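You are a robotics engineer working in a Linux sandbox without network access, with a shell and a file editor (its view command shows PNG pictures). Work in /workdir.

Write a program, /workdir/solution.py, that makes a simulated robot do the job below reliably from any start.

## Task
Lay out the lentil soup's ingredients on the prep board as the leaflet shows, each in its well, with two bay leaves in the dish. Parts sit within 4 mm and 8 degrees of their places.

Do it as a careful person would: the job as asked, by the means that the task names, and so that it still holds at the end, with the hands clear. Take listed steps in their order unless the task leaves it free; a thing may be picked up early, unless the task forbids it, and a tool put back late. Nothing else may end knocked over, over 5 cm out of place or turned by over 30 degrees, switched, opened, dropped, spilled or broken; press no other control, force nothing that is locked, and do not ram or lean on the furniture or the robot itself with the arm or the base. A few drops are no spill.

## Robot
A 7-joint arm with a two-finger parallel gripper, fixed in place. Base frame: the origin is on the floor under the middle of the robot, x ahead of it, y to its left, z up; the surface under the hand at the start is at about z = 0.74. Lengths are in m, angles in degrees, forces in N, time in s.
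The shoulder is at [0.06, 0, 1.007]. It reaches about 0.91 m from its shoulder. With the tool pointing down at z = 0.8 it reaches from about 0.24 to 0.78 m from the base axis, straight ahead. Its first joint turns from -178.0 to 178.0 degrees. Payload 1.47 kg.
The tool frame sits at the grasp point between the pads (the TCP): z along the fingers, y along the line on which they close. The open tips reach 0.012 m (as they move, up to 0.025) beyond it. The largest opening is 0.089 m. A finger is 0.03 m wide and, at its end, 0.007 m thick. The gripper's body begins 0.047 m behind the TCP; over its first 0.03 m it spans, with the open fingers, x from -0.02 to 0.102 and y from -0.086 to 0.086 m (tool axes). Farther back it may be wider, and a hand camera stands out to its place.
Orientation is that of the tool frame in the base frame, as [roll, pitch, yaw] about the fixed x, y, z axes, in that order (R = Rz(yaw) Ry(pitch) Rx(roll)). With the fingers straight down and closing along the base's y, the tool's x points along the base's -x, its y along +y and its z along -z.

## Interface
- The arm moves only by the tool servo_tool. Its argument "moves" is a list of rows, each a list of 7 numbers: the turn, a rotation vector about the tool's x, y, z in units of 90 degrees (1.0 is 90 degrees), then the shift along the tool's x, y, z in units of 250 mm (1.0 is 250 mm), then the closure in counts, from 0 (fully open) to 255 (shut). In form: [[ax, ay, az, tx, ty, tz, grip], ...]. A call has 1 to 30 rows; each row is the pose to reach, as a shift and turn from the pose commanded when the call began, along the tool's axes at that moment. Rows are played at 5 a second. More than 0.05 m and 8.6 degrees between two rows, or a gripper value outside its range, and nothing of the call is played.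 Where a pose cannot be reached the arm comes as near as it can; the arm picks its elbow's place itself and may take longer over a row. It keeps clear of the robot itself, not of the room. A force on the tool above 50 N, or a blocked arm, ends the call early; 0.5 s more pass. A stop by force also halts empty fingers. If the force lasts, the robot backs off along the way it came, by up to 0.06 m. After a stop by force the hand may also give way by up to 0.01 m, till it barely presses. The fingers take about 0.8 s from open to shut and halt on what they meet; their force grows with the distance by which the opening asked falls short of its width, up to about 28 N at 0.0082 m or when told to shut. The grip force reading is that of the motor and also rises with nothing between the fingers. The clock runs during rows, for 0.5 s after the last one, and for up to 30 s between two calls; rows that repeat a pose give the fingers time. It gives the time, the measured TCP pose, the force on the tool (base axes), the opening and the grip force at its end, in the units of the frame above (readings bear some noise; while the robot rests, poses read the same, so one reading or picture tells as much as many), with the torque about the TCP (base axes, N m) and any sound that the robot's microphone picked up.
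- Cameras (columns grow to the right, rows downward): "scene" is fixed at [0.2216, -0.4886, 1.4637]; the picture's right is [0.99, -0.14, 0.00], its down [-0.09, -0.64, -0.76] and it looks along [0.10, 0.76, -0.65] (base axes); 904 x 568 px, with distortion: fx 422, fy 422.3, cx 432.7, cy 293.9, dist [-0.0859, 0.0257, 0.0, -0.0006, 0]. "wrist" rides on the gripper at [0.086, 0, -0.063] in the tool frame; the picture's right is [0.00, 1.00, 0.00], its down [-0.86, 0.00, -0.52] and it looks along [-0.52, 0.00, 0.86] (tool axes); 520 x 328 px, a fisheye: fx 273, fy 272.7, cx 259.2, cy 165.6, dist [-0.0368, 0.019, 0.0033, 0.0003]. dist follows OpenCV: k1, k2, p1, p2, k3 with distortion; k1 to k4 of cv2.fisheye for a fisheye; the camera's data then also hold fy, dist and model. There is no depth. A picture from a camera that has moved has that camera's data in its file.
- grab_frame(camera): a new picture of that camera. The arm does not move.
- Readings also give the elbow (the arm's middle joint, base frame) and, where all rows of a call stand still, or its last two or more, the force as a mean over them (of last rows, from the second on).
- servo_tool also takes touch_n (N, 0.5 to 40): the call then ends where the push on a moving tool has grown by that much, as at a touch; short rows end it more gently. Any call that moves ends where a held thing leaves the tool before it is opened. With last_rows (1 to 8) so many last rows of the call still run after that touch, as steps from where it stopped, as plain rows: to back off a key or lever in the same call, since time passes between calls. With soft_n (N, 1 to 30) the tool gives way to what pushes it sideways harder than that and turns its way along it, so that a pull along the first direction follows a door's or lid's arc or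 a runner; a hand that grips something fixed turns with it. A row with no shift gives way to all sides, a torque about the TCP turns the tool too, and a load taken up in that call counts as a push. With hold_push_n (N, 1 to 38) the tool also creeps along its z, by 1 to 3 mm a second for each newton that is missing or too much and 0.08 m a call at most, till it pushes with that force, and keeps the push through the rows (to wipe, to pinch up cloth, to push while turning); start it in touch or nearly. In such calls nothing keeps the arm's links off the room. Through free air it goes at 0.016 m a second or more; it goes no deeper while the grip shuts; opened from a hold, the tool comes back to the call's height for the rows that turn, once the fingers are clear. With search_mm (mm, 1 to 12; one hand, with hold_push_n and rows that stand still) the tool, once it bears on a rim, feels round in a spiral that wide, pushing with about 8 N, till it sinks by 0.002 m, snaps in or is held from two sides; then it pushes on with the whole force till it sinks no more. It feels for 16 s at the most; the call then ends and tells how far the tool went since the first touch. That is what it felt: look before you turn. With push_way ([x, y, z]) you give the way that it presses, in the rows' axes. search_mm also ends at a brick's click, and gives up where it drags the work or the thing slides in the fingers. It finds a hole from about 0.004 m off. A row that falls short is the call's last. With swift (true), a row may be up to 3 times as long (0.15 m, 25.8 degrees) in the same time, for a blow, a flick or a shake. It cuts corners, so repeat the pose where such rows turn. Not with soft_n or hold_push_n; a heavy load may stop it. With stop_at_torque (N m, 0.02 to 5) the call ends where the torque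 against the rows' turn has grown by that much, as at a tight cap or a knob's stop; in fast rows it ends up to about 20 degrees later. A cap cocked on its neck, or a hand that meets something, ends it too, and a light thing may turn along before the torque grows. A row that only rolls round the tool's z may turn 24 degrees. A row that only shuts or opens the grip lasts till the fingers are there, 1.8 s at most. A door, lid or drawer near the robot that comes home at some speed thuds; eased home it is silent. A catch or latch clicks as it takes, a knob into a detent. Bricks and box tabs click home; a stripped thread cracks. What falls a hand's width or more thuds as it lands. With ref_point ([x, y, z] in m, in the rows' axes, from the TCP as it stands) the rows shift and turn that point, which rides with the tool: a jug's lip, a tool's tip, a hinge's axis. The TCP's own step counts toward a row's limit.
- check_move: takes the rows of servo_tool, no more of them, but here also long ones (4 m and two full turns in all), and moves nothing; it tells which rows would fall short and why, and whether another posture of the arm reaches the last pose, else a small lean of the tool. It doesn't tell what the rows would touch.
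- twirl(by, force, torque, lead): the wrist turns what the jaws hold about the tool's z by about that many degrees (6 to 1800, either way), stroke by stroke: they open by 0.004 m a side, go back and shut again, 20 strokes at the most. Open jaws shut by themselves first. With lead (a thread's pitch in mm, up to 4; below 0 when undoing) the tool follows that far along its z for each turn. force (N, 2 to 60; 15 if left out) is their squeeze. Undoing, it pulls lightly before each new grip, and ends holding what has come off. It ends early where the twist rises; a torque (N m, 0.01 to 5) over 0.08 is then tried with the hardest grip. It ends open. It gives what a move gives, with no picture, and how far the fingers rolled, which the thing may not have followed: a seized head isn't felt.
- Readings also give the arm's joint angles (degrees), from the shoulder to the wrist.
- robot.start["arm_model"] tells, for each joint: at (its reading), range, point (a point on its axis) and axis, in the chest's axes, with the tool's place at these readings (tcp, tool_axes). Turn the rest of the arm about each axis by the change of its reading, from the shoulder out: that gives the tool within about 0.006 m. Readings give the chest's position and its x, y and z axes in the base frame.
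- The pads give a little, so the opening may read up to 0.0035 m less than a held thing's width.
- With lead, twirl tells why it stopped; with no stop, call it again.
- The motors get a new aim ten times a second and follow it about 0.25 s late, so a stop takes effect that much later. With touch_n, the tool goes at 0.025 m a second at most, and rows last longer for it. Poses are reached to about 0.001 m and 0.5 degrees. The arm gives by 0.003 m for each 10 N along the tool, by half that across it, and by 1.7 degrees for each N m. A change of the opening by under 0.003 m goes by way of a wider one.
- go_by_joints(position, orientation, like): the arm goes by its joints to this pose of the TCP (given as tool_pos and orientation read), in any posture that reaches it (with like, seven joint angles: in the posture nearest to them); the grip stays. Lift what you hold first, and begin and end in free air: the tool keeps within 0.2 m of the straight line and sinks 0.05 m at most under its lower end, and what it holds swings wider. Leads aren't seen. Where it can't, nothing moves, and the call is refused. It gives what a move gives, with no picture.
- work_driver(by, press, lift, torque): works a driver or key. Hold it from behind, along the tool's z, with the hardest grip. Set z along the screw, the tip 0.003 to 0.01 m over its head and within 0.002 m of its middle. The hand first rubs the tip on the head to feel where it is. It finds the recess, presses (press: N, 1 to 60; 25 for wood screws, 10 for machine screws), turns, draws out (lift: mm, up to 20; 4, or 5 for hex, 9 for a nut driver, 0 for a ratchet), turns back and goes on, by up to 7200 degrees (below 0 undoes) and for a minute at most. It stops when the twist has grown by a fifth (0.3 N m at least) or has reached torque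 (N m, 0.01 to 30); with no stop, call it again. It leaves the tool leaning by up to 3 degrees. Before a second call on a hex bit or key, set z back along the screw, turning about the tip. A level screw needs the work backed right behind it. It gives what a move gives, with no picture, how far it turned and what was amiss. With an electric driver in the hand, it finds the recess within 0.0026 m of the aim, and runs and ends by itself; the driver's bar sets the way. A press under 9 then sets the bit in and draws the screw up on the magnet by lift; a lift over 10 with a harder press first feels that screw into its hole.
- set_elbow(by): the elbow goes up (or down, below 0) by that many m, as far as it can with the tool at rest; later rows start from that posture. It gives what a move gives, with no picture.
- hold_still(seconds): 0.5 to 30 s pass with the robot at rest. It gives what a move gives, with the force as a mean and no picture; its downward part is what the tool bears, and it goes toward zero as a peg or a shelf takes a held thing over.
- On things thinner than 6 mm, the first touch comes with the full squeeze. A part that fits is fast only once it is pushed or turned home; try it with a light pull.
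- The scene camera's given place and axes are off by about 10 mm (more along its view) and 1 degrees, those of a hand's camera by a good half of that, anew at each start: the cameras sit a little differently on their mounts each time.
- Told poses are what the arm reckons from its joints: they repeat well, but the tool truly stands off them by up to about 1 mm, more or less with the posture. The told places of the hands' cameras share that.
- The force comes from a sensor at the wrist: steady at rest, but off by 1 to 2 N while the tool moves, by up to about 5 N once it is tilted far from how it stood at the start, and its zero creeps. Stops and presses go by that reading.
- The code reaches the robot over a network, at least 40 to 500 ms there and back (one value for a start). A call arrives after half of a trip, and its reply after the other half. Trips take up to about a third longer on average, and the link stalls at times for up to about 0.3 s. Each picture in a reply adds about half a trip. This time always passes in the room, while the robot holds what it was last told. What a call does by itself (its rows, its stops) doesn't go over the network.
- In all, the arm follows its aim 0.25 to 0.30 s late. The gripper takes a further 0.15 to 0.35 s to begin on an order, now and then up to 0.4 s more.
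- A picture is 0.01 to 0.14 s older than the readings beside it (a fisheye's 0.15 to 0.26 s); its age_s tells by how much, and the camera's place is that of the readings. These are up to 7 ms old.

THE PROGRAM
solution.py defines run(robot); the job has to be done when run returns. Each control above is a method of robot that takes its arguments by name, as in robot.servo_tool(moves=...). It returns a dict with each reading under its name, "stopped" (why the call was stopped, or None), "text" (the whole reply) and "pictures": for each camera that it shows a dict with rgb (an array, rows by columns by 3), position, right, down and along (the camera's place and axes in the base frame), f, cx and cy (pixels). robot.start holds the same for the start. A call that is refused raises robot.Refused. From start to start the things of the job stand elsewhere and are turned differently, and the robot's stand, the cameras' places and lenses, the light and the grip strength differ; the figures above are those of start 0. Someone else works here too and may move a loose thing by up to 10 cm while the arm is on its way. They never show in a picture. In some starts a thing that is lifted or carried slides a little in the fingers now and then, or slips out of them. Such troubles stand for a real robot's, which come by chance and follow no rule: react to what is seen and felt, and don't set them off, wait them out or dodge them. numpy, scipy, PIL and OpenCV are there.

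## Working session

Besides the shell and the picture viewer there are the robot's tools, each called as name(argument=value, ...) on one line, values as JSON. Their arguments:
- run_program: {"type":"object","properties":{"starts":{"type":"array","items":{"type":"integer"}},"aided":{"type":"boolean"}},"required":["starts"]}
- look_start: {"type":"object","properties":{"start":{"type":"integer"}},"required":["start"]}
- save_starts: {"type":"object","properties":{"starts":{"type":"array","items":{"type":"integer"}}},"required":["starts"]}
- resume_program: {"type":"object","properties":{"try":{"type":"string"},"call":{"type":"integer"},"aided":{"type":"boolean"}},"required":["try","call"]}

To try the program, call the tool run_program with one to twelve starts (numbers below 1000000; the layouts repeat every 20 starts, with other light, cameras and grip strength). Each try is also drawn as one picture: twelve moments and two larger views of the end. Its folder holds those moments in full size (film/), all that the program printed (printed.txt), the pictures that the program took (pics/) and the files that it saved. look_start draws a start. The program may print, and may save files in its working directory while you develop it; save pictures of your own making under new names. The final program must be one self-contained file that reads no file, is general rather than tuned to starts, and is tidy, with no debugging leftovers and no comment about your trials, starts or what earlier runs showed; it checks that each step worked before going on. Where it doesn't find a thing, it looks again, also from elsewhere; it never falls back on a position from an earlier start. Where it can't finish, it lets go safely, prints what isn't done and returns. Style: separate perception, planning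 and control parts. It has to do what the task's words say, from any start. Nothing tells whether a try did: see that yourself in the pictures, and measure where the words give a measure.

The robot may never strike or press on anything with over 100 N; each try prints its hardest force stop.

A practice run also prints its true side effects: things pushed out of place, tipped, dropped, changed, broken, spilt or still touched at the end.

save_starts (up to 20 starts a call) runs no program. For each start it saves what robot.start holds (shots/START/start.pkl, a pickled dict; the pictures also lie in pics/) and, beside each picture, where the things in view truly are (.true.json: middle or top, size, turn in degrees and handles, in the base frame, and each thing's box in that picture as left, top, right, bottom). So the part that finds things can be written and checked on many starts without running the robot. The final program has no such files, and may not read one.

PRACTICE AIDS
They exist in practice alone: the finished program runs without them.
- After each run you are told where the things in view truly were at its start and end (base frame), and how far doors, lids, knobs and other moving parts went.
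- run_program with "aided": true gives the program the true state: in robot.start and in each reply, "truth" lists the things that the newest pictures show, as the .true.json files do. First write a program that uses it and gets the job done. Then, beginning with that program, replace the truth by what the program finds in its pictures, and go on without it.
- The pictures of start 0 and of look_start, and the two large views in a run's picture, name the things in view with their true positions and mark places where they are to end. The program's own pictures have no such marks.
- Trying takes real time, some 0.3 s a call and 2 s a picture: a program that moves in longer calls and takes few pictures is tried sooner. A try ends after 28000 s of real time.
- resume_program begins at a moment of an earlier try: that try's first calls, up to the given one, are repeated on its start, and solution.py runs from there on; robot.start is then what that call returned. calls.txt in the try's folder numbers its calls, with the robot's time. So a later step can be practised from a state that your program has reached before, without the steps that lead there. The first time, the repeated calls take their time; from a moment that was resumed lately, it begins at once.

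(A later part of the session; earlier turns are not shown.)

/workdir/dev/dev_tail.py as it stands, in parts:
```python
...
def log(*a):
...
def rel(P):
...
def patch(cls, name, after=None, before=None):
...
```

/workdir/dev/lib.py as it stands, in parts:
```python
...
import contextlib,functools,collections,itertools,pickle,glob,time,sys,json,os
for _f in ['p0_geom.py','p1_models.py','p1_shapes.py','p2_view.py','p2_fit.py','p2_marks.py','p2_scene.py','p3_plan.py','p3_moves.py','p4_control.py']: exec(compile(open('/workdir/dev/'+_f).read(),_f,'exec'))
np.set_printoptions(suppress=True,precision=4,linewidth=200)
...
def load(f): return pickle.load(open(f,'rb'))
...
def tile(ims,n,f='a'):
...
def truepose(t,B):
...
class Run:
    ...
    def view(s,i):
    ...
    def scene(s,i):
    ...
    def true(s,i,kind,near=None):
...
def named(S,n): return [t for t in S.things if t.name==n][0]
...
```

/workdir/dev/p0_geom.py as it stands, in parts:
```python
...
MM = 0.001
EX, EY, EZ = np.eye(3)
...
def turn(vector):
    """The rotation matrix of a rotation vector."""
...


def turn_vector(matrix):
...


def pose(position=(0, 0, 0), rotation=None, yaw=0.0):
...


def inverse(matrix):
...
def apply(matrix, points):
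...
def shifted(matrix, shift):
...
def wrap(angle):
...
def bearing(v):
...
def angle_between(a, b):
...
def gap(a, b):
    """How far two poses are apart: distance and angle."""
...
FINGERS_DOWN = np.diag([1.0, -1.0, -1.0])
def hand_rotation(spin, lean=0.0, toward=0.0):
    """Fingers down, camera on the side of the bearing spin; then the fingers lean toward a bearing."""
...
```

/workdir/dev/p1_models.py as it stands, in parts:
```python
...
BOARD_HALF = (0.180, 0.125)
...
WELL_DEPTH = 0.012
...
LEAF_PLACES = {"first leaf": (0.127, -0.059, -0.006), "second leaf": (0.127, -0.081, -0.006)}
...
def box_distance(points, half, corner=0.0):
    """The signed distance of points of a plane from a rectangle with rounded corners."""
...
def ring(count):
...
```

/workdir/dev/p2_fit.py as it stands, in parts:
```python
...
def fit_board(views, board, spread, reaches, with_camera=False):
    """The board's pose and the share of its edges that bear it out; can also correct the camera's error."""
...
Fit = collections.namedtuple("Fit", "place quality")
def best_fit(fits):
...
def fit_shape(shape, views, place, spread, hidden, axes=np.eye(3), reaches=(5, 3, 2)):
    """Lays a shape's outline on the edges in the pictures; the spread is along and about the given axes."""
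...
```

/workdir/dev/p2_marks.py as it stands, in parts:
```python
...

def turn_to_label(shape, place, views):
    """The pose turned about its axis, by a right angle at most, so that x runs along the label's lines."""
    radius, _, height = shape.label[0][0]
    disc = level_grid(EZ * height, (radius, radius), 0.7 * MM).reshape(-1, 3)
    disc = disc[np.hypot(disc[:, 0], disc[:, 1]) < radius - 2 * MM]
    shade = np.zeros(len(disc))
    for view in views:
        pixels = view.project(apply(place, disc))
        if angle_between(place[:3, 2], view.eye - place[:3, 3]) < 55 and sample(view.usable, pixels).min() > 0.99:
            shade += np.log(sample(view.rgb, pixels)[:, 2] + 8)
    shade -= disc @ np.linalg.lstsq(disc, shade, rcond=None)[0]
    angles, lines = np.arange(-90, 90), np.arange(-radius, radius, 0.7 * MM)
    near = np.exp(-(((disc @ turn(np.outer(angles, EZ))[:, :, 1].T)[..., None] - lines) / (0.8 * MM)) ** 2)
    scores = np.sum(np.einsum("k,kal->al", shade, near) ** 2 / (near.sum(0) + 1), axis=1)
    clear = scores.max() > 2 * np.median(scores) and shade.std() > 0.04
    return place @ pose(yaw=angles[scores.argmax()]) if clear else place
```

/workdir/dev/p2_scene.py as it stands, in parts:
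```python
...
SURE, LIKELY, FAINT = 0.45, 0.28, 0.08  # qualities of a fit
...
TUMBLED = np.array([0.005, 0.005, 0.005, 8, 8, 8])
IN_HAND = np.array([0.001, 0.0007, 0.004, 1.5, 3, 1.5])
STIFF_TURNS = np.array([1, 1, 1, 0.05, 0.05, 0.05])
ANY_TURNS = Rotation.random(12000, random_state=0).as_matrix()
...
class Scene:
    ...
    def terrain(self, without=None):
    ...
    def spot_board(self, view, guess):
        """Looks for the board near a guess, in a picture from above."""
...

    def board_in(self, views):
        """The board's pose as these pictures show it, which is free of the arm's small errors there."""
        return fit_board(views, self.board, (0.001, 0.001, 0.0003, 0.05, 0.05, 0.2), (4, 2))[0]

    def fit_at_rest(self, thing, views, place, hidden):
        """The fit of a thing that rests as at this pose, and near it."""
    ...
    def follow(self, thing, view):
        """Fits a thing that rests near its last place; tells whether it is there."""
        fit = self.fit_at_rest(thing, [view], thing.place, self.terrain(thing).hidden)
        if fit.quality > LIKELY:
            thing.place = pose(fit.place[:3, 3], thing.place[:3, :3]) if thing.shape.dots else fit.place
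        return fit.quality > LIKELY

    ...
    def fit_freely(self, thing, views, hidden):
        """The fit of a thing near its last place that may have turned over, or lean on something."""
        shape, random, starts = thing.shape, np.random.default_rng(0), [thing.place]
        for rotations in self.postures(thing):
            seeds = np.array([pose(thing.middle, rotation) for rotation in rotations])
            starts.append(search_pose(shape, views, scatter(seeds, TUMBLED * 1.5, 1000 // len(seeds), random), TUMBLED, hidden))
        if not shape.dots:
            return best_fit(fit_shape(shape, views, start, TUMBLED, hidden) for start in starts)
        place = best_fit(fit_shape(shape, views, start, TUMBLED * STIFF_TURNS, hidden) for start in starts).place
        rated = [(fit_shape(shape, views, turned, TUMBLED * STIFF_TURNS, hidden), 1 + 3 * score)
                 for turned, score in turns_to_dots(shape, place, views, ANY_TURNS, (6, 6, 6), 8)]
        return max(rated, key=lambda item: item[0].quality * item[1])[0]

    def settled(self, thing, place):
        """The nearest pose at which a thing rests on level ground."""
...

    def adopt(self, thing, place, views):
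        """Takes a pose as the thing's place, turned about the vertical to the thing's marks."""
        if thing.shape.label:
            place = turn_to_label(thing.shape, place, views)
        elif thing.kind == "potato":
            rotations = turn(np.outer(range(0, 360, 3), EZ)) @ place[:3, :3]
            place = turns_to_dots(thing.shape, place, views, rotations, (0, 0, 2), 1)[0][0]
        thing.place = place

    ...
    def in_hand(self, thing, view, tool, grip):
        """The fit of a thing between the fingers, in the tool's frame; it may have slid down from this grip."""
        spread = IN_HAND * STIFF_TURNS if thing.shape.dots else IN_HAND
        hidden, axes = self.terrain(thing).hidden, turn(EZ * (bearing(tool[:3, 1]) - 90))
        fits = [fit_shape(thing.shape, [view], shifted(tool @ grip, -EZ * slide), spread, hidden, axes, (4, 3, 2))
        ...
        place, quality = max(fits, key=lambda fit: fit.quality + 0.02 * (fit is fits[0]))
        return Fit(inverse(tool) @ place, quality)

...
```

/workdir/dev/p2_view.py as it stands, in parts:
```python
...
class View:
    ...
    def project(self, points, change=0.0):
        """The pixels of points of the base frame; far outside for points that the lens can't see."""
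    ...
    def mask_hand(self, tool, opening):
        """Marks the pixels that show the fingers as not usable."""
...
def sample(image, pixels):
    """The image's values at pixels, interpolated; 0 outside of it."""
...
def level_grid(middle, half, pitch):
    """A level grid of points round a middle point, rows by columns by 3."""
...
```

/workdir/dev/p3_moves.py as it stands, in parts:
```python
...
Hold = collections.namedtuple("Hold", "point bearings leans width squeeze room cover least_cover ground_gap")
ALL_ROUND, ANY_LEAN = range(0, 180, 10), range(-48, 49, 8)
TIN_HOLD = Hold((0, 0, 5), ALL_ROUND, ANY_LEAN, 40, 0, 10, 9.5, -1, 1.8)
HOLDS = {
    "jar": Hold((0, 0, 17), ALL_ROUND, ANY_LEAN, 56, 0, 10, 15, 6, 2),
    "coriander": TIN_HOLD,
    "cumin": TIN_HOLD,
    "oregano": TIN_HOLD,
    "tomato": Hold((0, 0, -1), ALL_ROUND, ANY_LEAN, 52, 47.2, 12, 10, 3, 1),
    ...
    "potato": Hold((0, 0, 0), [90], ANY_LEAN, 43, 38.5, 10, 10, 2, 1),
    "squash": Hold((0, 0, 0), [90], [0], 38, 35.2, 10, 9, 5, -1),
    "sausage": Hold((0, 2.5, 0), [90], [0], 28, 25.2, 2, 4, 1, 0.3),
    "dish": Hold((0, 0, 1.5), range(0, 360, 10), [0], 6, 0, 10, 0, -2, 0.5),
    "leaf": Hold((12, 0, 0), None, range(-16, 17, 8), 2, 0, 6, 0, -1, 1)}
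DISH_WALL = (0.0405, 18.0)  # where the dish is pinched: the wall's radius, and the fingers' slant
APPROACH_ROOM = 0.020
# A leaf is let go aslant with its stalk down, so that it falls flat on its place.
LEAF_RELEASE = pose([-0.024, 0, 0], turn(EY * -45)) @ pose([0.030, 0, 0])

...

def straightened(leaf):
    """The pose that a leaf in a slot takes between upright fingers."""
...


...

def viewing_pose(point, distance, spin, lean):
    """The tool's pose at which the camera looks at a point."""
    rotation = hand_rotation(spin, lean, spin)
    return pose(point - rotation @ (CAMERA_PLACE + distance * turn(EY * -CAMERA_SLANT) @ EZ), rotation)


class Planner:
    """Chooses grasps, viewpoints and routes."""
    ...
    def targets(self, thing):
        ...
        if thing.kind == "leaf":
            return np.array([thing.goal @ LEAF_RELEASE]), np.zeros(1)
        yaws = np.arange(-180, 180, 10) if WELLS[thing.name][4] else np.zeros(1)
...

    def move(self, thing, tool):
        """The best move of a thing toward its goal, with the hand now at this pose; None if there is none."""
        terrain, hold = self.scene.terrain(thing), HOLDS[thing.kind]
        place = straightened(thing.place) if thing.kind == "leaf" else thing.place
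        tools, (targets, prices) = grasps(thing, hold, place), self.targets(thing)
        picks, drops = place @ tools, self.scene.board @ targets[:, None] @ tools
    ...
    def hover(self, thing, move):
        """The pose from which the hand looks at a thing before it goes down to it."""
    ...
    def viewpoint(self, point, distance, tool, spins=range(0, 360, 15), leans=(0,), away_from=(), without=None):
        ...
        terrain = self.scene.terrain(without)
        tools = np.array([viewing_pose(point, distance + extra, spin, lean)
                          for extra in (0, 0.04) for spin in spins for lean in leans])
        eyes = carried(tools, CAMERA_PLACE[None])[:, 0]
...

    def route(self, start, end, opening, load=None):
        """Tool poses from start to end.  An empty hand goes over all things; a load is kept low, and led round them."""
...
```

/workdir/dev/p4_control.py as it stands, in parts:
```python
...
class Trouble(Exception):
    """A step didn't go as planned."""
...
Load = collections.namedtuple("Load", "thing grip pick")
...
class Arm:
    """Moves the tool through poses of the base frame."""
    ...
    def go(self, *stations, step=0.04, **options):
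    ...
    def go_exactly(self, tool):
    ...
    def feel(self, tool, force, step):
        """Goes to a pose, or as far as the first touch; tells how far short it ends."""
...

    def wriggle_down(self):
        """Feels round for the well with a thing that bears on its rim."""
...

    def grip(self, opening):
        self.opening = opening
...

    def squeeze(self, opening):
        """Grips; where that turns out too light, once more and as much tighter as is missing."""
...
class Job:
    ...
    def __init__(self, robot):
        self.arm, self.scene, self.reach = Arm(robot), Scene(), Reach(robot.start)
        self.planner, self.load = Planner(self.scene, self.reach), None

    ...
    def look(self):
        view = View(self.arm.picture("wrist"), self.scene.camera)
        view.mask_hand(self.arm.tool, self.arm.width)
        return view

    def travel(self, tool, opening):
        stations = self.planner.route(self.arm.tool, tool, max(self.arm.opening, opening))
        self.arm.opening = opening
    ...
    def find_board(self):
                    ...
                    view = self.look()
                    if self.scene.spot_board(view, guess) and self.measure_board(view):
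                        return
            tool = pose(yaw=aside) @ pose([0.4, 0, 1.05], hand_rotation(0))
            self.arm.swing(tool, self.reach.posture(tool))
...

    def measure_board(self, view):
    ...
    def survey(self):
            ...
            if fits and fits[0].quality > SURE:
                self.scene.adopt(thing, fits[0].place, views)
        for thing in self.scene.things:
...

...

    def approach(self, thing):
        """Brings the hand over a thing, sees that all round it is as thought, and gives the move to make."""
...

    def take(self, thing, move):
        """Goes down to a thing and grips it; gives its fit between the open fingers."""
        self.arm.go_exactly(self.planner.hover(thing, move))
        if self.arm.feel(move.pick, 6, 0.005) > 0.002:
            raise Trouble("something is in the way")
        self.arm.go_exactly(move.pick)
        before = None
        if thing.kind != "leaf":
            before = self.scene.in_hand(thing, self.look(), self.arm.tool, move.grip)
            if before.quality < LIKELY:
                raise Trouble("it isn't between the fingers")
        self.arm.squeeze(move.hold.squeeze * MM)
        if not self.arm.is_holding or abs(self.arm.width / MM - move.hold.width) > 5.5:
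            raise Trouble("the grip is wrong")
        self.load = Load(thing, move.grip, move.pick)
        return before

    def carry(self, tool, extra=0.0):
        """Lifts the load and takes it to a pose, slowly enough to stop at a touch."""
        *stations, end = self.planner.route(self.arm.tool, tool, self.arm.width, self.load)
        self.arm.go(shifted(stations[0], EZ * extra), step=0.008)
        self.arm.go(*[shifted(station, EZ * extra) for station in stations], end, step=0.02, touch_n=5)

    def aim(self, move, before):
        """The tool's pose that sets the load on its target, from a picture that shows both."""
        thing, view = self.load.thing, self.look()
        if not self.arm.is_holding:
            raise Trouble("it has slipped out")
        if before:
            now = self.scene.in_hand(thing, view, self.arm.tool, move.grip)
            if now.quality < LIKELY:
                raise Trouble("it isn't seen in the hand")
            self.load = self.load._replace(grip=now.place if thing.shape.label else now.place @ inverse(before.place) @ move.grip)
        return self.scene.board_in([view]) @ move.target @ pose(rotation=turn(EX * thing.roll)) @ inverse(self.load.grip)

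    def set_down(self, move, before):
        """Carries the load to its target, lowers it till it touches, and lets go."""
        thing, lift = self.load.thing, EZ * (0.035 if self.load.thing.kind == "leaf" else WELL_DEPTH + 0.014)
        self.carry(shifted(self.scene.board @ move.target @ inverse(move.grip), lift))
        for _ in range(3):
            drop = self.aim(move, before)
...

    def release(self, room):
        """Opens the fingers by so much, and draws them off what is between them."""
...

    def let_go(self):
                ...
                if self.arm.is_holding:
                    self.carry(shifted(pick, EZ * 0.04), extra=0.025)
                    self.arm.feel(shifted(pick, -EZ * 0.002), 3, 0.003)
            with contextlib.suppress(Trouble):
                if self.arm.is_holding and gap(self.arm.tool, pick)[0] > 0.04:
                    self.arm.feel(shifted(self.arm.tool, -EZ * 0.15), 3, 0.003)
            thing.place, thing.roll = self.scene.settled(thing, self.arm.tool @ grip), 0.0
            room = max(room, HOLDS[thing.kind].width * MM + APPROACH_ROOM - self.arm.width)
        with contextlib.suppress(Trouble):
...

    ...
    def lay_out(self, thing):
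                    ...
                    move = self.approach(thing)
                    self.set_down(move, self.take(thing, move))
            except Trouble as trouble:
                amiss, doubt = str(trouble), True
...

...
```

```bash
cd /workdir/runs && for s in 20 21 23 24 25 26 29 30 31; do echo "-- $s"; sed -n '/== sausage/,/== dish/p' 013_start$s/log.txt | grep "inhand\|feel\|examine\|grip" | tail -5 | cut -c8-150; done
```

```text
-- 20
    grip 25.2 -> 27.1 4.4 N
    inhand #54 q0.68 [-0.1 -0.1  0.2] [-1. -0. -0.] (-100.6 -82.5 28.5 y-0 t1) TRUE(-99.7 -82.5 30.4 y0 t1)
    feel short 3.1 F [-0.2, 0.2, 0.4] w 0.0271
    grip 29.1 -> 29.3 0.1 N
    examine #56 sausage [0.81, 0.82, 0.82] (-101.1 -81.4 1.7 y-0 t0) TRUE(-101.1 -81.1 2.4 y0 t11)
-- 21
    grip 25.2 -> 27.2 6.0 N
    inhand #59 q0.71 [-1.3 -0.5  0.4] [-1. -1. -1.] (-101.5 -81.3 27.0 y1 t1) TRUE(-100.7 -80.8 26.9 y1 t1)
    feel short 1.9 F [-0.7, -0.3, -0.1] w 0.0272
    grip 29.2 -> 29.3 0.1 N
    examine #61 sausage [0.7, 0.73, 0.73] (-101.1 -80.0 1.7 y0 t0) TRUE(-100.7 -79.4 0.9 y-0 t11)
-- 23
    grip 25.2 -> 27.2 7.1 N
    inhand #54 q0.68 [-1.4 -0.6  1.3] [-2. -1. -0.] (-102.0 -82.9 26.9 y0 t2) TRUE(-100.7 -83.4 28.1 y-0 t1)
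    feel short 1.9 F [-0.2, -0.3, 0.2] w 0.0272
    grip 29.2 -> 29.3 0.1 N
    examine #56 sausage [0.75, 0.76, 0.76] (-100.6 -80.2 2.2 y0 t0) TRUE(-99.3 -80.6 2.1 y-0 t11)
-- 24
    grip 25.2 -> 27.3 5.9 N
    inhand #54 q0.67 [-0.2  0.4  1.7] [-1. -1. -0.] (-100.1 -82.7 26.0 y0 t1) TRUE(-98.8 -81.5 26.8 y0 t1)
    feel short 2.3 F [-0.2, 0.3, -0.2] w 0.0273
    grip 29.3 -> 28.7 0.0 N
    examine #56 sausage [0.78, 0.79, 0.79] (-99.5 -82.0 1.4 y-0 t0) TRUE(-98.7 -81.4 1.8 y0 t0)
-- 25
    grip 25.2 -> 27.6 4.5 N
    inhand #54 q0.84 [1.  0.1 0. ] [-0.  0. -0.] (-99.2 -82.6 26.3 y0 t1) TRUE(-98.4 -81.9 27.6 y0 t1)
    feel short 3.0 F [0.1, -0.3, 0.2] w 0.0272
    grip 29.2 -> 29.1 0.0 N
    examine #56 sausage [0.81, 0.81, 0.81] (-99.5 -80.2 2.3 y1 t0) TRUE(-99.2 -79.8 2.6 y0 t11)
-- 26
    grip 25.2 -> 27.3 7.3 N
    inhand #54 q0.70 [-0.6  0.   1.3] [-1. -1. -0.] (-100.6 -82.5 25.9 y0 t2) TRUE(-98.9 -82.3 28.1 y0 t0)
    feel short 1.9 F [0.2, 0.7, 0.4] w 0.0273
    grip 29.3 -> 28.8 0.0 N
    examine #56 sausage [0.81, 0.81, 0.81] (-99.0 -82.6 1.4 y-0 t0) TRUE(-98.9 -82.3 2.1 y0 t0)
-- 29
    grip 25.2 -> 27.5 4.6 N
    inhand #68 q0.70 [-0.3 -0.1 -1.2] [0. 1. 0.] (-100.1 -83.6 29.2 y-0 t1) TRUE(-99.1 -82.8 31.3 y0 t1)
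    feel short 2.6 F [-0.6, -0.9, -0.5] w 0.0273
    grip 29.3 -> 29.3 0.7 N
    examine #70 sausage [0.75, 0.78, 0.76] (-99.2 -80.1 2.3 y1 t0) TRUE(-98.4 -79.2 3.3 y1 t11)
-- 30
    grip 25.2 -> 27.6 4.7 N
    inhand #59 q0.71 [-0.4 -0.   1.4] [-1. -1. -0.] (-100.5 -81.2 26.2 y0 t1) TRUE(-100.0 -80.4 26.8 y1 t1)
    feel short 2.2 F [0.2, 0.0, -0.6] w 0.0276
    grip 29.6 -> 29.1 0.2 N
    examine #61 sausage [0.79, 0.79, 0.79] (-100.6 -81.3 2.2 y-0 t0) TRUE(-100.7 -81.1 1.8 y-0 t0)
-- 31
    grip 25.2 -> 27.2 8.8 N
    inhand #54 q0.73 [-0.5  0.2  1.9] [-1. -2. -0.] (-100.7 -82.0 25.6 y0 t2) TRUE(-98.8 -81.6 28.4 y-0 t0)
    feel short 1.4 F [0.8, 0.3, -0.3] w 0.0272
    grip 29.2 -> 28.8 0.1 N
    examine #56 sausage [0.83, 0.82, 0.82] (-100.1 -81.2 2.1 y-1 t0) TRUE(-99.5 -80.8 2.4 y-1 t0)
```

```bash
cd /workdir/dev && grep -h SAUSAGE ../runs/012*/log.txt | grep fix | cut -c8-120; python3 - <<'E'
from lib import *
for d in sorted(glob.glob('/workdir/runs/01[13]_*')):
    r=Run(os.path.basename(d));out=[]
    if len(r.pics)<20: continue
    T=r.pics[-1]['truth'];b=[t for t in T if t['name']=='prep board'][0];B=pose(np.array(b['centre'])+EZ*.01,r.board[:3,:3])
    for n,g in LEAF_PLACES.items():
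        x=r.true(len(r.pics)-1,'leaf',apply(B,g));out.append('%s y%.0f'%(np.round((apply(inverse(B),x['centre'])-g)[:2]*1000,1),wrap(x['yaw']-bearing(B[:3,0]))))
    print(d[-11:],out)
E
sed -n '/== first leaf/,$p' ../runs/013_start25/log.txt | grep -v residual | head -12 | cut -c1-150;  sed -n '/== first leaf/,$p' ../runs/013_start30/log.txt | grep -v residual | head -12 | cut -c1-150
```

```text
SAUSAGE variant fix [(1, -79.6), (0, -79.6), (0, -79.6)]
SAUSAGE variant fix [(1, -80.3), (0, -78.9), (0, -78.9)]
SAUSAGE variant fix [(1, -79.6), (0, -79.6), (0, -80.3)]
SAUSAGE variant fix [(0, -80.0), (0, -80.0), (0, -80.0)]
SAUSAGE variant fix [(2, -80.2), (3, -79.5), (5, -78.8)]
SAUSAGE variant fix [(1, -79.5), (0, -80.9), (0, -80.9)]
SAUSAGE variant fix [(0, -79.7), (0, -79.7), (0, -79.7)]
SAUSAGE variant fix [(2, -79.7), (2, -79.7), (2, -79.7)]
SAUSAGE variant fix [(2, -80.6), (4, -79.1), (5, -79.1)]
SAUSAGE variant fix [(0, -80.5), (0, -80.5), (0, -80.5)]
SAUSAGE variant fix [(1, -79.8), (0, -79.1), (0, -79.1)]
/011_start0 ['[0.9 0.2] y-2', '[0.2 0.3] y-1']
/011_start2 ['[ 1.5 -0.3] y-2', '[1.1 0.4] y-1']
/011_start7 ['[1.9 0.5] y1', '[ 1.  -0.8] y1']
013_start20 ['[ 1.1 -0.8] y0', '[ 1.2 -0. ] y1']
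013_start21 ['[-0.1  0.1] y-2', '[ 0.4 -1.2] y2']
013_start23 ['[ 2.2 -0.1] y-1', '[ 1.4 -0.1] y3']
013_start24 ['[2.5 0.5] y0', '[ 2.5 -0.1] y2']
013_start25 ['[-3.   0.9] y2', '[2.1 1. ] y0']
013_start26 ['[ 2.6 -0.7] y-1', '[-0.2  0. ] y1']
013_start27 ['[-2.1  2.6] y4', '[1.3 2.6] y1']
013_start28 ['[4.5 2.3] y-6', '[ 7.3 -1.2] y3']
013_start29 ['[1.9 0. ] y1', '[ 2.  -0.6] y2']
013_start30 ['[ 2.6 -0. ] y6', '[1.8 0.1] y3']
013_start31 ['[ 0.7 -0.4] y3', '[ 0.5 -1. ] y-0']
 630.3 == first leaf
 642.5     examine #63 rack [0.73, 0.73, 0.73] (385.5 -113.8 -7.8 y-180 t0) 
 642.5     rack #63 first leaf (370.3 -114.3 13.6 y-7 t79)TRUE(369.8 -113.6 15.0 y-6 t77)
 642.5     rack #63 second leaf (409.1 -113.5 14.0 y-14 t76)TRUE(410.1 -114.1 15.0 y-6 t77)
 642.5     local board (0.6 1.0 -0.1 y0 t0)
 642.5     sits False [250.3  79.3]
 642.5     plan lean 0/45 roll 52/38 tip 0.6 spare 0.059 target (124.2 -59.0 15.2 y-0 t45)
 647.1     plan lean 0/45 roll 52/38 tip 0.6 spare 0.059 target (124.2 -59.0 15.2 y-0 t45)
 652.1     feel short 0.5 F [0.1, -0.4, -0.6] w 0.0216
 653.7     grip 0.0 -> 2.0 23.4 N
 674.5     feel short 0.3 F [0.1, 0.0, -0.3] w 0.0016
 676.0     grip 7.6 -> 8.0 0.0 N
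 693.6 == first leaf
 703.5     examine #68 rack [0.69, 0.68, 0.69] (384.4 -116.1 -8.0 y180 t0) 
 703.5     rack #68 first leaf (367.9 -115.6 14.0 y-15 t76)TRUE(369.3 -116.6 14.4 y-6 t77)
 703.5     rack #68 second leaf (409.0 -116.5 12.7 y-10 t76)TRUE(408.9 -116.9 14.4 y-6 t77)
 703.5     local board (-0.3 -0.9 0.1 y0 t0)
 703.5     sits False [248.3  75.9]
 703.5     plan lean 8/45 roll 54/37 tip 0.6 spare 0.073 target (124.2 -59.0 15.2 y0 t45)
 708.7     plan lean 8/45 roll 54/37 tip 0.6 spare 0.073 target (124.2 -59.0 15.2 y0 t45)
 712.7     feel short 0.8 F [0.7, 0.1, -0.4] w 0.022
 717.3     grip 0.0 -> 2.0 23.8 N
 740.6     feel short 0.2 F [-0.2, -1.4, -0.8] w 0.002
 742.2     grip 8.0 -> 8.0 0.0 N
```

```bash
cd /workdir/dev && sed -n '/== jar/,/== coriander/p' ../runs/013_start21/log.txt | grep "examine\|sits\|follow" | cut -c8-150; grep "search.*jar" ../runs/013_start21/log.txt | cut -c8-150; cat > t11.py <<'E'
from lib import *
ims=[]
for name in ('013_start21','013_start20','013_start26','013_start30'):
    r=Run(name)
    idx=[i for i,p in enumerate(r.pics) if p['cur']=='jar' and p['tag'] in('find','approach')][:5]
    for i in [3]+idx+[3]*(5-len(idx)):
        S=r.scene(i);t=named(S,'jar');v=r.view(i);tr=r.true(i,'jar');P=S.fit_at_rest(t,[v],truepose(tr,r.board),S.terrain(t).hidden).place
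        P=pose(P[:3,3],yaw=tr['yaw']);g=level_grid(EZ*.0428,(.026,.026),.0003)
        im=sample(v.rgb,v.project(apply(P,g)));im=(np.clip(im/np.percentile(im,99),0,1)**1.5*255).astype(np.uint8)[::-1,:,::-1].copy()
        e=wrap(bearing(turn_to_label(t.shape,P@pose(yaw=20),[v])[:3,0])-tr['yaw'])
        cv2.putText(im,f'{i} e{e:.0f} a{angle_between(EZ,v.eye-P[:3,3]):.0f}',(2,12),0,.4,(0,255,255));ims.append(im)
tile(ims,6)
E
python3 t11.py
```

```text
    follow #7 jar 0.72 (255.5 108.3 21.6 y0 t0) TRUE(256.3 108.3 21.7 y-0 t0)
    examine #11 jar [0.68, 0.69, 0.7] (-135.0 82.3 30.5 y-11 t1) TRUE(-134.2 82.7 30.1 y-0 t0)
    sits False [ 0.5 10.7]
    follow #12 jar 0.77 (-133.6 82.5 29.8 y-11 t1) TRUE(-134.2 82.7 30.1 y-0 t0)
    examine #16 jar [0.7, 0.7, 0.69] (-135.1 82.3 30.7 y0 t0) TRUE(-134.2 82.7 30.1 y10 t0)
    sits True [0.5 0.5]
    search #4 jar [0.76, 0.27, 0.18] (254.8 107.7 22.4 y0 t0) TRUE(256.3 108.3 21.7 y-0 t0)
```

View /workdir/v/a.png

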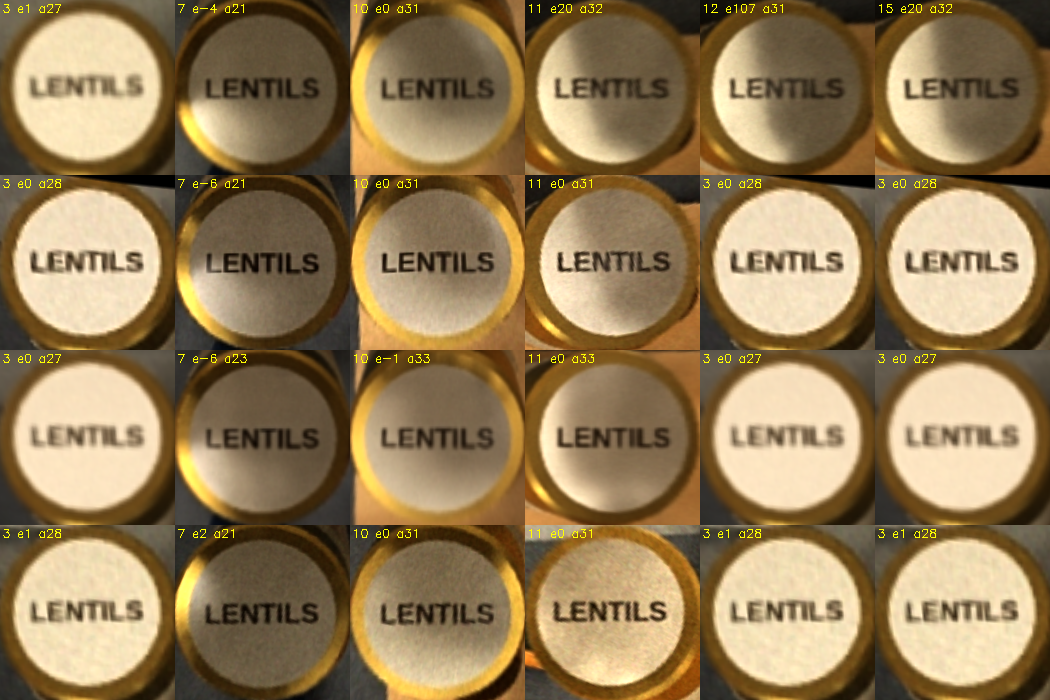

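```bash
cd /workdir/dev && python3 - <<'E'
s=open('p2_marks.py').read()
a=s.index('def turn_to_label')
s=s[:a]+'''def turn_to_label(shape, place, views):
    """The pose turned about its axis, by a right angle at most, so that x runs along the label's lines."""
    radius, _, height = shape.label[0][0]
    grid = level_grid(EZ * height, (radius, radius), 0.5 * MM)
    inside = np.hypot(grid[..., 0], grid[..., 1]) < radius - 1.5 * MM
    ink = np.zeros(inside.sum())
    for view in views:
        pixels = view.project(apply(place, grid))
        if angle_between(place[:3, 2], view.eye - place[:3, 3]) < 55 and sample(view.usable, pixels[inside]).min() > 0.99:
            shade = np.log(sample(view.rgb, pixels).mean(-1) + 8)
            ink += cv2.morphologyEx(shade, cv2.MORPH_BLACKHAT, np.ones((9, 9)))[inside]
    ink -= ink.mean()
    angles, lines = np.arange(-90, 90), np.arange(-radius, radius, 0.7 * MM)
    near = np.exp(-(((grid[inside] @ turn(np.outer(angles, EZ))[:, :, 1].T)[..., None] - lines) / (0.8 * MM)) ** 2)
    scores = np.sum(np.einsum("k,kal->al", ink, near) ** 2 / (near.sum(0) + 1), axis=1)
    clear = scores.max() > 2 * np.median(scores) and ink.std() > 0.03
    return place @ pose(yaw=angles[scores.argmax()]) if clear else place
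'''
open('p2_marks.py','w').write(s)
E
cat > t12.py <<'E'
from lib import *
E=collections.defaultdict(list)
for s in (20,21,23,24,25,26,29,30,31):
    r=Run(f'013_start{s}')
    for i,p in enumerate(r.pics):
        for k in ('jar','coriander','cumin','oregano'):
            if i==3 or (p['cur']==k and p['tag'] in('find','approach')):
                S=r.scene(i);t=named(S,k);v=r.view(i);tr=r.true(i,k)
                if tr is None: continue
                P=S.fit_at_rest(t,[v],truepose(tr,r.board),S.terrain(t).hidden).place
                E[k,p['tag']].append(int(round(wrap(bearing(turn_to_label(t.shape,pose(P[:3,3],yaw=tr['yaw']+20),[v])[:3,0])-tr['yaw']))))
for k in E: print(k,E[k])
E
python3 t12.py
```

```text
('jar', 'survey') [0, 1, 0, 20, 0, 0, 0, 1, 0]
('coriander', 'survey') [0, 1, 1, 0, 0, 0, 0, 1, 1]
('cumin', 'survey') [0, 1, 2, 2, 1, 2, 1, 1, 3]
('oregano', 'survey') [0, -1, -1, 0, -1, 0, -1, 0, -1]
('jar', 'approach') [-1, 0, 0, -1, 0, 0, -1, 0, 1, 0]
('jar', 'find') [0, 0, 1, 0, 1, 1, 0, 0, 1, 0, 0, 0, 0, 0, 0, 1, 0, 0, 1, 1]
('coriander', 'approach') [0, 1, 0, 0, 0, 0, 0, 1, 1]
('coriander', 'find') [0, 0, 1, 1, 1, 1, 1, 1, 0, 0, 0, 0, 0, 0, 0, 1, 1, 1]
('cumin', 'approach') [0, 1, 1, 0, 0, 0, 0, 1, 1]
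('cumin', 'find') [0, 0, 2, 1, 1, 1, 1, 0, 1, 0, 1, 1, 0, 1, 1, 1, 1, 1]
('oregano', 'approach') [0, 0, 0, 0, 0, 0, 0, 1, 0]
('oregano', 'find') [0, 0, 0, 0, 0, 0, 0, 0, 0, 0, 0, 0, 0, 0, 1, 0, 1, 1]
```

```bash
cd /workdir/dev && cat > t13.py <<'E'
from lib import *
E=collections.defaultdict(list);D=[]
for s in (20,21,23,24,25,26,29,30,31):
    r=Run(f'013_start{s}')
    for i,p in enumerate(r.pics):
        if p['tag']=='aim' and r.pics[i-1]['tag']=='take' :
            S=r.scene(i);t=named(S,p['cur']);v=r.view(i);tr=r.true(i,t.kind);q=r.pics[i-1];g=p['load']
            b=S.in_hand(t,r.view(i-1),q['tool'],g).place;n=S.in_hand(t,v,p['tool'],g).place;T=truepose(tr,r.board)[:3,3]
            act=inverse(q['tool'])@t.place;act[1,3]=g[1,3]
            ax=turn(EZ*(bearing(p['tool'][:3,1])-90))
            # error of the placement relative to the true board
            bt=[x for x in p['truth'] if x['name']=='prep board'][0];off=S.board_in([v])[:3,3]-bt['centre']
            f=lambda G,o=0:(((p['tool']@G)[:3,3]-T-o)@ax)[:2]*1000
            E[t.kind].append(np.r_[f(g,off),f(act,off),f(n,off),f(n@inverse(b)@g,off),f(g,r.board[:3,3]-bt['centre']),f(n,r.board[:3,3]-bt['centre'])])
print('kind: nominal | actual pick | absolute | differential | nominal, global board | absolute, global (rms x y)')
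for k in E: print('%-10s'%k,len(E[k]),np.round(np.sqrt(np.mean(np.square(E[k]),0)),1),' max',np.round(np.abs(E[k]).max(0),1)[:8])
E
python3 t13.py
```

```text
kind: nominal | actual pick | absolute | differential | nominal, global board | absolute, global (rms x y)
jar        10 [0.7 0.8 0.6 0.8 0.7 0.6 0.8 0.8 0.6 0.7 0.5 0.6]  max [1.3 1.8 1.8 1.8 1.2 0.9 1.9 1.3]
coriander  9 [0.7 1.  0.5 1.  0.3 0.9 0.7 0.8 0.8 0.6 0.5 0.6]  max [1.  1.7 0.7 1.7 0.4 1.9 1.2 1.5]
cumin      9 [0.8 0.5 0.7 0.5 0.7 0.4 0.8 0.5 0.8 0.4 0.5 0.5]  max [1.3 0.9 1.1 0.9 1.3 0.6 1.5 1. ]
oregano    9 [0.8 0.4 0.7 0.4 0.4 0.3 0.7 0.4 0.9 0.4 0.4 0.5]  max [1.6 0.8 1.4 0.7 0.9 0.5 1.4 0.8]
tomato     10 [0.4 0.8 0.3 0.8 1.3 0.7 1.2 0.9 0.5 0.7 1.2 0.9]  max [0.7 1.7 0.5 1.7 3.4 1.3 3.4 1.7]
onion      9 [0.6 0.5 0.6 0.5 0.6 0.3 0.5 0.3 0.6 0.4 0.6 0.4]  max [1.1 0.8 1.3 0.8 1.2 0.6 0.8 0.6]
potato     18 [0.7 0.6 0.8 0.6 0.4 0.5 0.4 0.7 0.7 0.5 0.4 0.6]  max [1.4 1.3 1.8 1.3 0.7 1.  0.9 1.3]
squash     9 [1.2 1.1 1.2 1.1 1.1 0.6 1.4 1.3 0.9 1.3 1.3 0.7]  max [2.5 1.7 2.8 1.7 1.6 1.2 2.6 2.2]
sausage    9 [1.2 0.6 1.1 0.6 1.2 0.5 0.8 0.5 1.3 0.4 1.5 0.4]  max [2.4 1.1 2.3 1.1 1.9 0.8 1.7 0.9]
dish       9 [0.7 1.1 0.8 1.  1.2 1.2 1.  1.1 0.5 1.  1.2 1.1]  max [1.2 1.6 1.3 1.6 2.  1.7 1.6 1.6]
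```

```bash
cd /workdir/dev && python3 - <<'E'
s=open('p2_scene.py').read()
s=s.replace('''    def board_in(self, views):''','''    def track_board(self, view):
        """Where a picture shows that the board has been pushed, moves it and the things on it along."""
        _, stayed = fit_board([view], self.board, NUDGED, (3, 2))
        board, moved = fit_board([view], self.board, (0.01, 0.01, 1e-5, 0.001, 0.001, 2), (16, 10, 6, 3, 2))
        if moved.sum() > max(60, 0.4 * len(moved)) and moved.mean() > stayed.mean() - 0.03:
            if np.any(np.greater(gap(board, self.board), (0.0022, 0.8))):
                self.move_board(board)

    def move_board(self, board):
        for thing in self.things:
            if thing.place is not None and box_distance(apply(inverse(self.board), thing.middle), BOARD_HALF) < 0:
                thing.place = board @ inverse(self.board) @ thing.place
        self.board = board

    def board_in(self, views):''')
s=s.replace("return fit_board(views, self.board, (0.001, 0.001, 0.0003, 0.05, 0.05, 0.2), (4, 2))[0]","return fit_board(views, self.board, NUDGED, (4, 2))[0]")
s=s.replace("STIFF_TURNS = ","NUDGED = np.array([0.001, 0.001, 0.0003, 0.05, 0.05, 0.2])\nSTIFF_TURNS = ")
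s=s.replace('''            thing.place = pose(fit.place[:3, 3], thing.place[:3, :3]) if thing.shape.dots else fit.place
''','''            self.adopt(thing, fit.place, [view])
''')
s=s.replace('''        if not shape.dots:
            return best_fit(fit_shape(shape, views, start, TUMBLED, hidden) for start in starts)
''','''        if not shape.dots:
            fits = [fit_shape(shape, views, start, TUMBLED, hidden) for start in starts]
            for reaches in ((9, 6, 4, 3, 2), (6, 4, 3, 2), (3, 2, 2)):
                fits.append(fit_shape(shape, views, best_fit(fits).place, TUMBLED, hidden, reaches=reaches))
            return best_fit(fits)
''')
s=s.replace('''        elif thing.kind == "potato":
            rotations = turn(np.outer(range(0, 360, 3), EZ)) @ place[:3, :3]
''','''        elif thing.kind == "potato":
            rotations = turn(np.outer(range(-reach, reach + 1, 3), EZ)) @ place[:3, :3]
''').replace("def adopt(self, thing, place, views):","def adopt(self, thing, place, views, reach=9):")
s=s.replace('''        return Fit(inverse(tool) @ place, quality)''','''        if thing.shape.dots:
            place[:2, 3] = (place[:2, 3] + (tool @ grip)[:2, 3]) / 2
        return Fit(inverse(tool) @ place, quality)''')
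open('p2_scene.py','w').write(s)

s=open('p3_moves.py').read()
s=s.replace('''    "squash": Hold((0, 0, 0), [90], [0], 38,''','''    "squash": Hold((0, 0, 0), [90], SOME_LEAN, 38,''').replace('''Hold((0, 2.5, 0), [90], [0], 28,''','''Hold((0, 2.5, 0), [90], SOME_LEAN, 28,''')
s=s.replace("ALL_ROUND, ANY_LEAN = range(0, 180, 10), range(-48, 49, 8)","ALL_ROUND, ANY_LEAN, SOME_LEAN = range(0, 180, 10), range(-48, 49, 8), range(-24, 25, 6)")
s=s.replace('''range(-16, 17, 8), 2, 0, 6, 0, -1, 1)}''','''range(-16, 17, 8), 2, 0, 6, 0, -1, 1)}
FLAT_LEAF_HOLD = Hold((0, 0, 0), [90], [0], 20.5, 18.5, 4, 2, 0, -1)''')
s=s.replace("LEAF_RELEASE = pose([-0.024, 0, 0]","LEAF_RELEASE = pose([-0.0252, 0, 0]")
s=s.replace('''def viewing_pose(point, distance, spin, lean):
    """The tool's pose at which the camera looks at a point."""
    rotation = hand_rotation(spin, lean, spin)
''','''def viewing_pose(point, distance, spin, lean, stretch=0):
    """The tool's pose at which the camera looks at a point; the stretch leans the fingers away from the base."""
    rotation = hand_rotation(0, stretch, bearing(point)) @ FINGERS_DOWN @ hand_rotation(spin, lean, spin)
''')
s=s.replace('''        tools = np.array([viewing_pose(point, distance + extra, spin, lean)
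                          for extra in (0, 0.04) for spin in spins for lean in leans])''','''        tools = np.array([viewing_pose(point, distance + extra, *turns)
                          for extra in (0, 0.04) for turns in itertools.product(spins, leans, (0, 15, 30))])''')
s=s.replace('''            return np.array([thing.goal @ LEAF_RELEASE]), np.zeros(1)''','''            return np.array([thing.goal @ LEAF_RELEASE if thing.in_rack else thing.goal]), np.zeros(1)''')
s=s.replace('''        terrain, hold = self.scene.terrain(thing), HOLDS[thing.kind]
        place = straightened(thing.place) if thing.kind == "leaf" else thing.place
''','''        terrain, hold = self.scene.terrain(thing), hold_of(thing)
        place = straightened(thing.place) if thing.in_rack else thing.place
''')
s=s.replace('''def straightened(''','''def hold_of(thing):
    return FLAT_LEAF_HOLD if thing.kind == "leaf" and not thing.in_rack else HOLDS[thing.kind]


def straightened(''')
open('p3_moves.py','w').write(s)

s=open('p4_control.py').read()
a=s.index('    def wriggle_down');b=s.index('    def grip(')
s=s[:a]+s[b:]
s=s.replace('''        view.mask_hand(self.arm.tool, self.arm.width)
        return view
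''','''        view.mask_hand(self.arm.tool, self.arm.width)
        if self.calibrated:
            self.scene.track_board(view)
        return view
''')
s=s.replace("self.planner, self.load = Planner(self.scene, self.reach), None","self.planner, self.load, self.calibrated = Planner(self.scene, self.reach), None, False")
s=s.replace('''                    if self.scene.spot_board(view, guess) and self.measure_board(view):
                        return
''','''                    self.calibrated = self.scene.spot_board(view, guess) and self.measure_board(view)
                    if self.calibrated:
                        return
''')
s=s.replace("self.scene.adopt(thing, fits[0].place, views)","self.scene.adopt(thing, fits[0].place, views, 180)")
a=s.index('    def take(');b=s.index('    def release(')
s=s[:a]+'''    def take(self, thing, move):
        """Goes down to a thing and grips it."""
        self.arm.go_exactly(self.planner.hover(thing, move))
        if self.arm.feel(move.pick, 6, 0.005) > 0.002:
            raise Trouble("something is in the way")
        self.arm.go_exactly(move.pick)
        if thing.kind != "leaf" and self.scene.in_hand(thing, self.look(), self.arm.tool, move.grip).quality < LIKELY:
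            raise Trouble("it isn't between the fingers")
        self.arm.squeeze(move.hold.squeeze * MM)
        if not self.arm.is_holding or abs(self.arm.width / MM - move.hold.width) > 5.5:
            raise Trouble("the grip is wrong")
        self.load = Load(thing, move.grip, move.pick)

    def carry(self, tool, extra=0.0):
        """Lifts the load and takes it to a pose, slowly enough to stop at a touch."""
        *stations, end = self.planner.route(self.arm.tool, tool, self.arm.width, self.load)
        self.arm.go(shifted(stations[0], EZ * extra), step=0.008)
        self.arm.go(*[shifted(station, EZ * extra) for station in stations], end, step=0.02, touch_n=4)

    def aim(self, move):
        """The tool's pose that sets the load on its target, from a picture that shows both."""
        thing, view = self.load.thing, self.look()
        if not self.arm.is_holding:
            raise Trouble("it has slipped out")
        if not thing.in_rack:
            grip, quality = self.scene.in_hand(thing, view, self.arm.tool, self.load.grip)
            if quality < LIKELY:
                raise Trouble("it isn't seen in the hand")
            self.load = self.load._replace(grip=grip)
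        return self.scene.board_in([view]) @ move.target @ pose(rotation=turn(EX * thing.roll)) @ inverse(self.load.grip)

    def set_down(self, move):
        """Carries the load to its target, lowers it till it touches, and lets go."""
        thing = self.load.thing
        lift, press = (EZ * 0.035, 0.0) if thing.in_rack else (EZ * (WELL_DEPTH + 0.014), 0.002)
        self.carry(shifted(self.scene.board @ move.target @ inverse(move.grip), lift))
        for offset in (0, 0, *(ring(4) * 1.2 * MM)):
            drop = shifted(self.aim(move), offset)
            self.arm.go(shifted(drop, lift), step=0.01)
            self.arm.go_exactly(shifted(drop, EZ * (WELL_DEPTH + 0.004)))
            if any(self.arm.feel(shifted(drop, -EZ * press), 3, 0.0015) < press + 0.006 for _ in range(2)):
                thing.place, thing.roll = self.scene.board @ (thing.goal if thing.in_rack else move.target), 0.0
                return self.release(move.hold.room * MM)
            self.arm.go(shifted(drop, lift), step=0.01)
        raise Trouble("it doesn't go into its place")

'''+s[b:]
s=s.replace("extra=0.025)","extra=0.035)").replace("self.carry(shifted(pick, EZ * 0.04), extra","self.carry(shifted(pick, EZ * 0.045), extra").replace("gap(self.arm.tool, pick)[0] > 0.04:","gap(self.arm.tool, pick)[0] > 0.044:")
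s=s.replace("            thing.place, thing.roll = self.scene.settled(thing, self.arm.tool @ grip), 0.0\n            room = max(room, HOLDS[thing.kind].width * MM + APPROACH_ROOM - self.arm.width)","            room = max(room, hold_of(thing).width * MM + APPROACH_ROOM - self.arm.width)\n            thing.place, thing.roll = self.scene.settled(thing, self.arm.tool @ grip), 0.0")
s=s.replace('''                    self.set_down(move, self.take(thing, move))''','''                    self.take(thing, move)
                    self.set_down(move)''')
open('p4_control.py','w').write(s)

s=open('dev_tail.py').read()
s+='''
def _go(self, *stations, **k):
    try: return _go0(self, *stations, **k)
    except Trouble as t:
        if 'fell short' in str(t): log('    SHORT', np.round(stations[-1][:3, 3], 3), np.round(turn_vector(stations[-1][:3, :3] @ FINGERS_DOWN)), 'gap', np.round(gap(self.tool, stations[-1]), 3), self.reading['joint angles'], self.reading['text'][:300].replace('\\n', ' | '))
        raise
_go0 = Arm.go; Arm.go = _go
patch(Scene, 'move_board', before=lambda s, b: log('    BOARD MOVED', rel(b)))
'''
open('dev_tail.py','w').write(s)
E
cat > t14.py <<'E'
from lib import *
for s in map(int,sys.argv[1:]):
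    r=Run(f'013_start{s}');out=[];t0=time.time();S=r.scene(3);b0=[x for x in r.pics[3]['truth'] if x['name']=='prep board'][0]
    for i,p in enumerate(r.pics[3:75],3):
        v=r.view(i);_,st=fit_board([v],S.board,NUDGED,(3,2));b,mv=fit_board([v],S.board,(0.01,0.01,1e-5,0.001,0.001,2),(16,10,6,3,2));old=S.board;S.track_board(v)
        bt=[x for x in p['truth'] if x['name']=='prep board']
        if S.board is not old: out.append('%d:%s %.1f° n%d %.2f/%.2f true%s'%(i,np.round((S.board[:3,3]-r.board[:3,3])[:2]*1000,1),gap(old,b)[1],len(mv),st.mean(),mv.mean(),np.round(np.subtract(bt[0]['centre'],b0['centre'])[:2]*1000) if bt else ''))
    print(s,'%.0fs'%(time.time()-t0),out)
E
python3 t14.py 20 21 23 24 25 27 28
```

```text
20 5s ['57:[3.8 0.6] 0.6° n469 0.75/0.75 true[0. 0.]', '58:[ 1.3 -0.6] 0.6° n314 0.67/0.70 true[0. 0.]']
21 5s ['4:[2.2 0. ] 0.1° n325 1.00/1.00 true[0. 0.]', '6:[-2.1 -1.2] 0.1° n186 0.99/1.00 true[0. 0.]', '9:[ 1.1 -0.3] 0.0° n286 0.67/0.78 true[0. 0.]', '55:[-1.1  0.5] 0.0° n313 0.85/0.84 true[0. 0.]']
23 5s []
24 5s []
25 5s ['28:[-1.  -2.7] 0.1° n68 1.00/1.00 true[0. 0.]', '29:[-0.2 -0.6] 0.1° n337 0.77/0.77 true[0. 0.]']
27 5s ['25:[-2.8 -6.2] 0.2° n392 0.29/0.77 true[-2. -7.]']
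28 5s ['12:[-6.6  2.6] 0.9° n216 0.21/0.88 true[-7.  4.]', '50:[-7.7  4.8] 0.0° n80 0.95/0.95 true[-7.  4.]']
```

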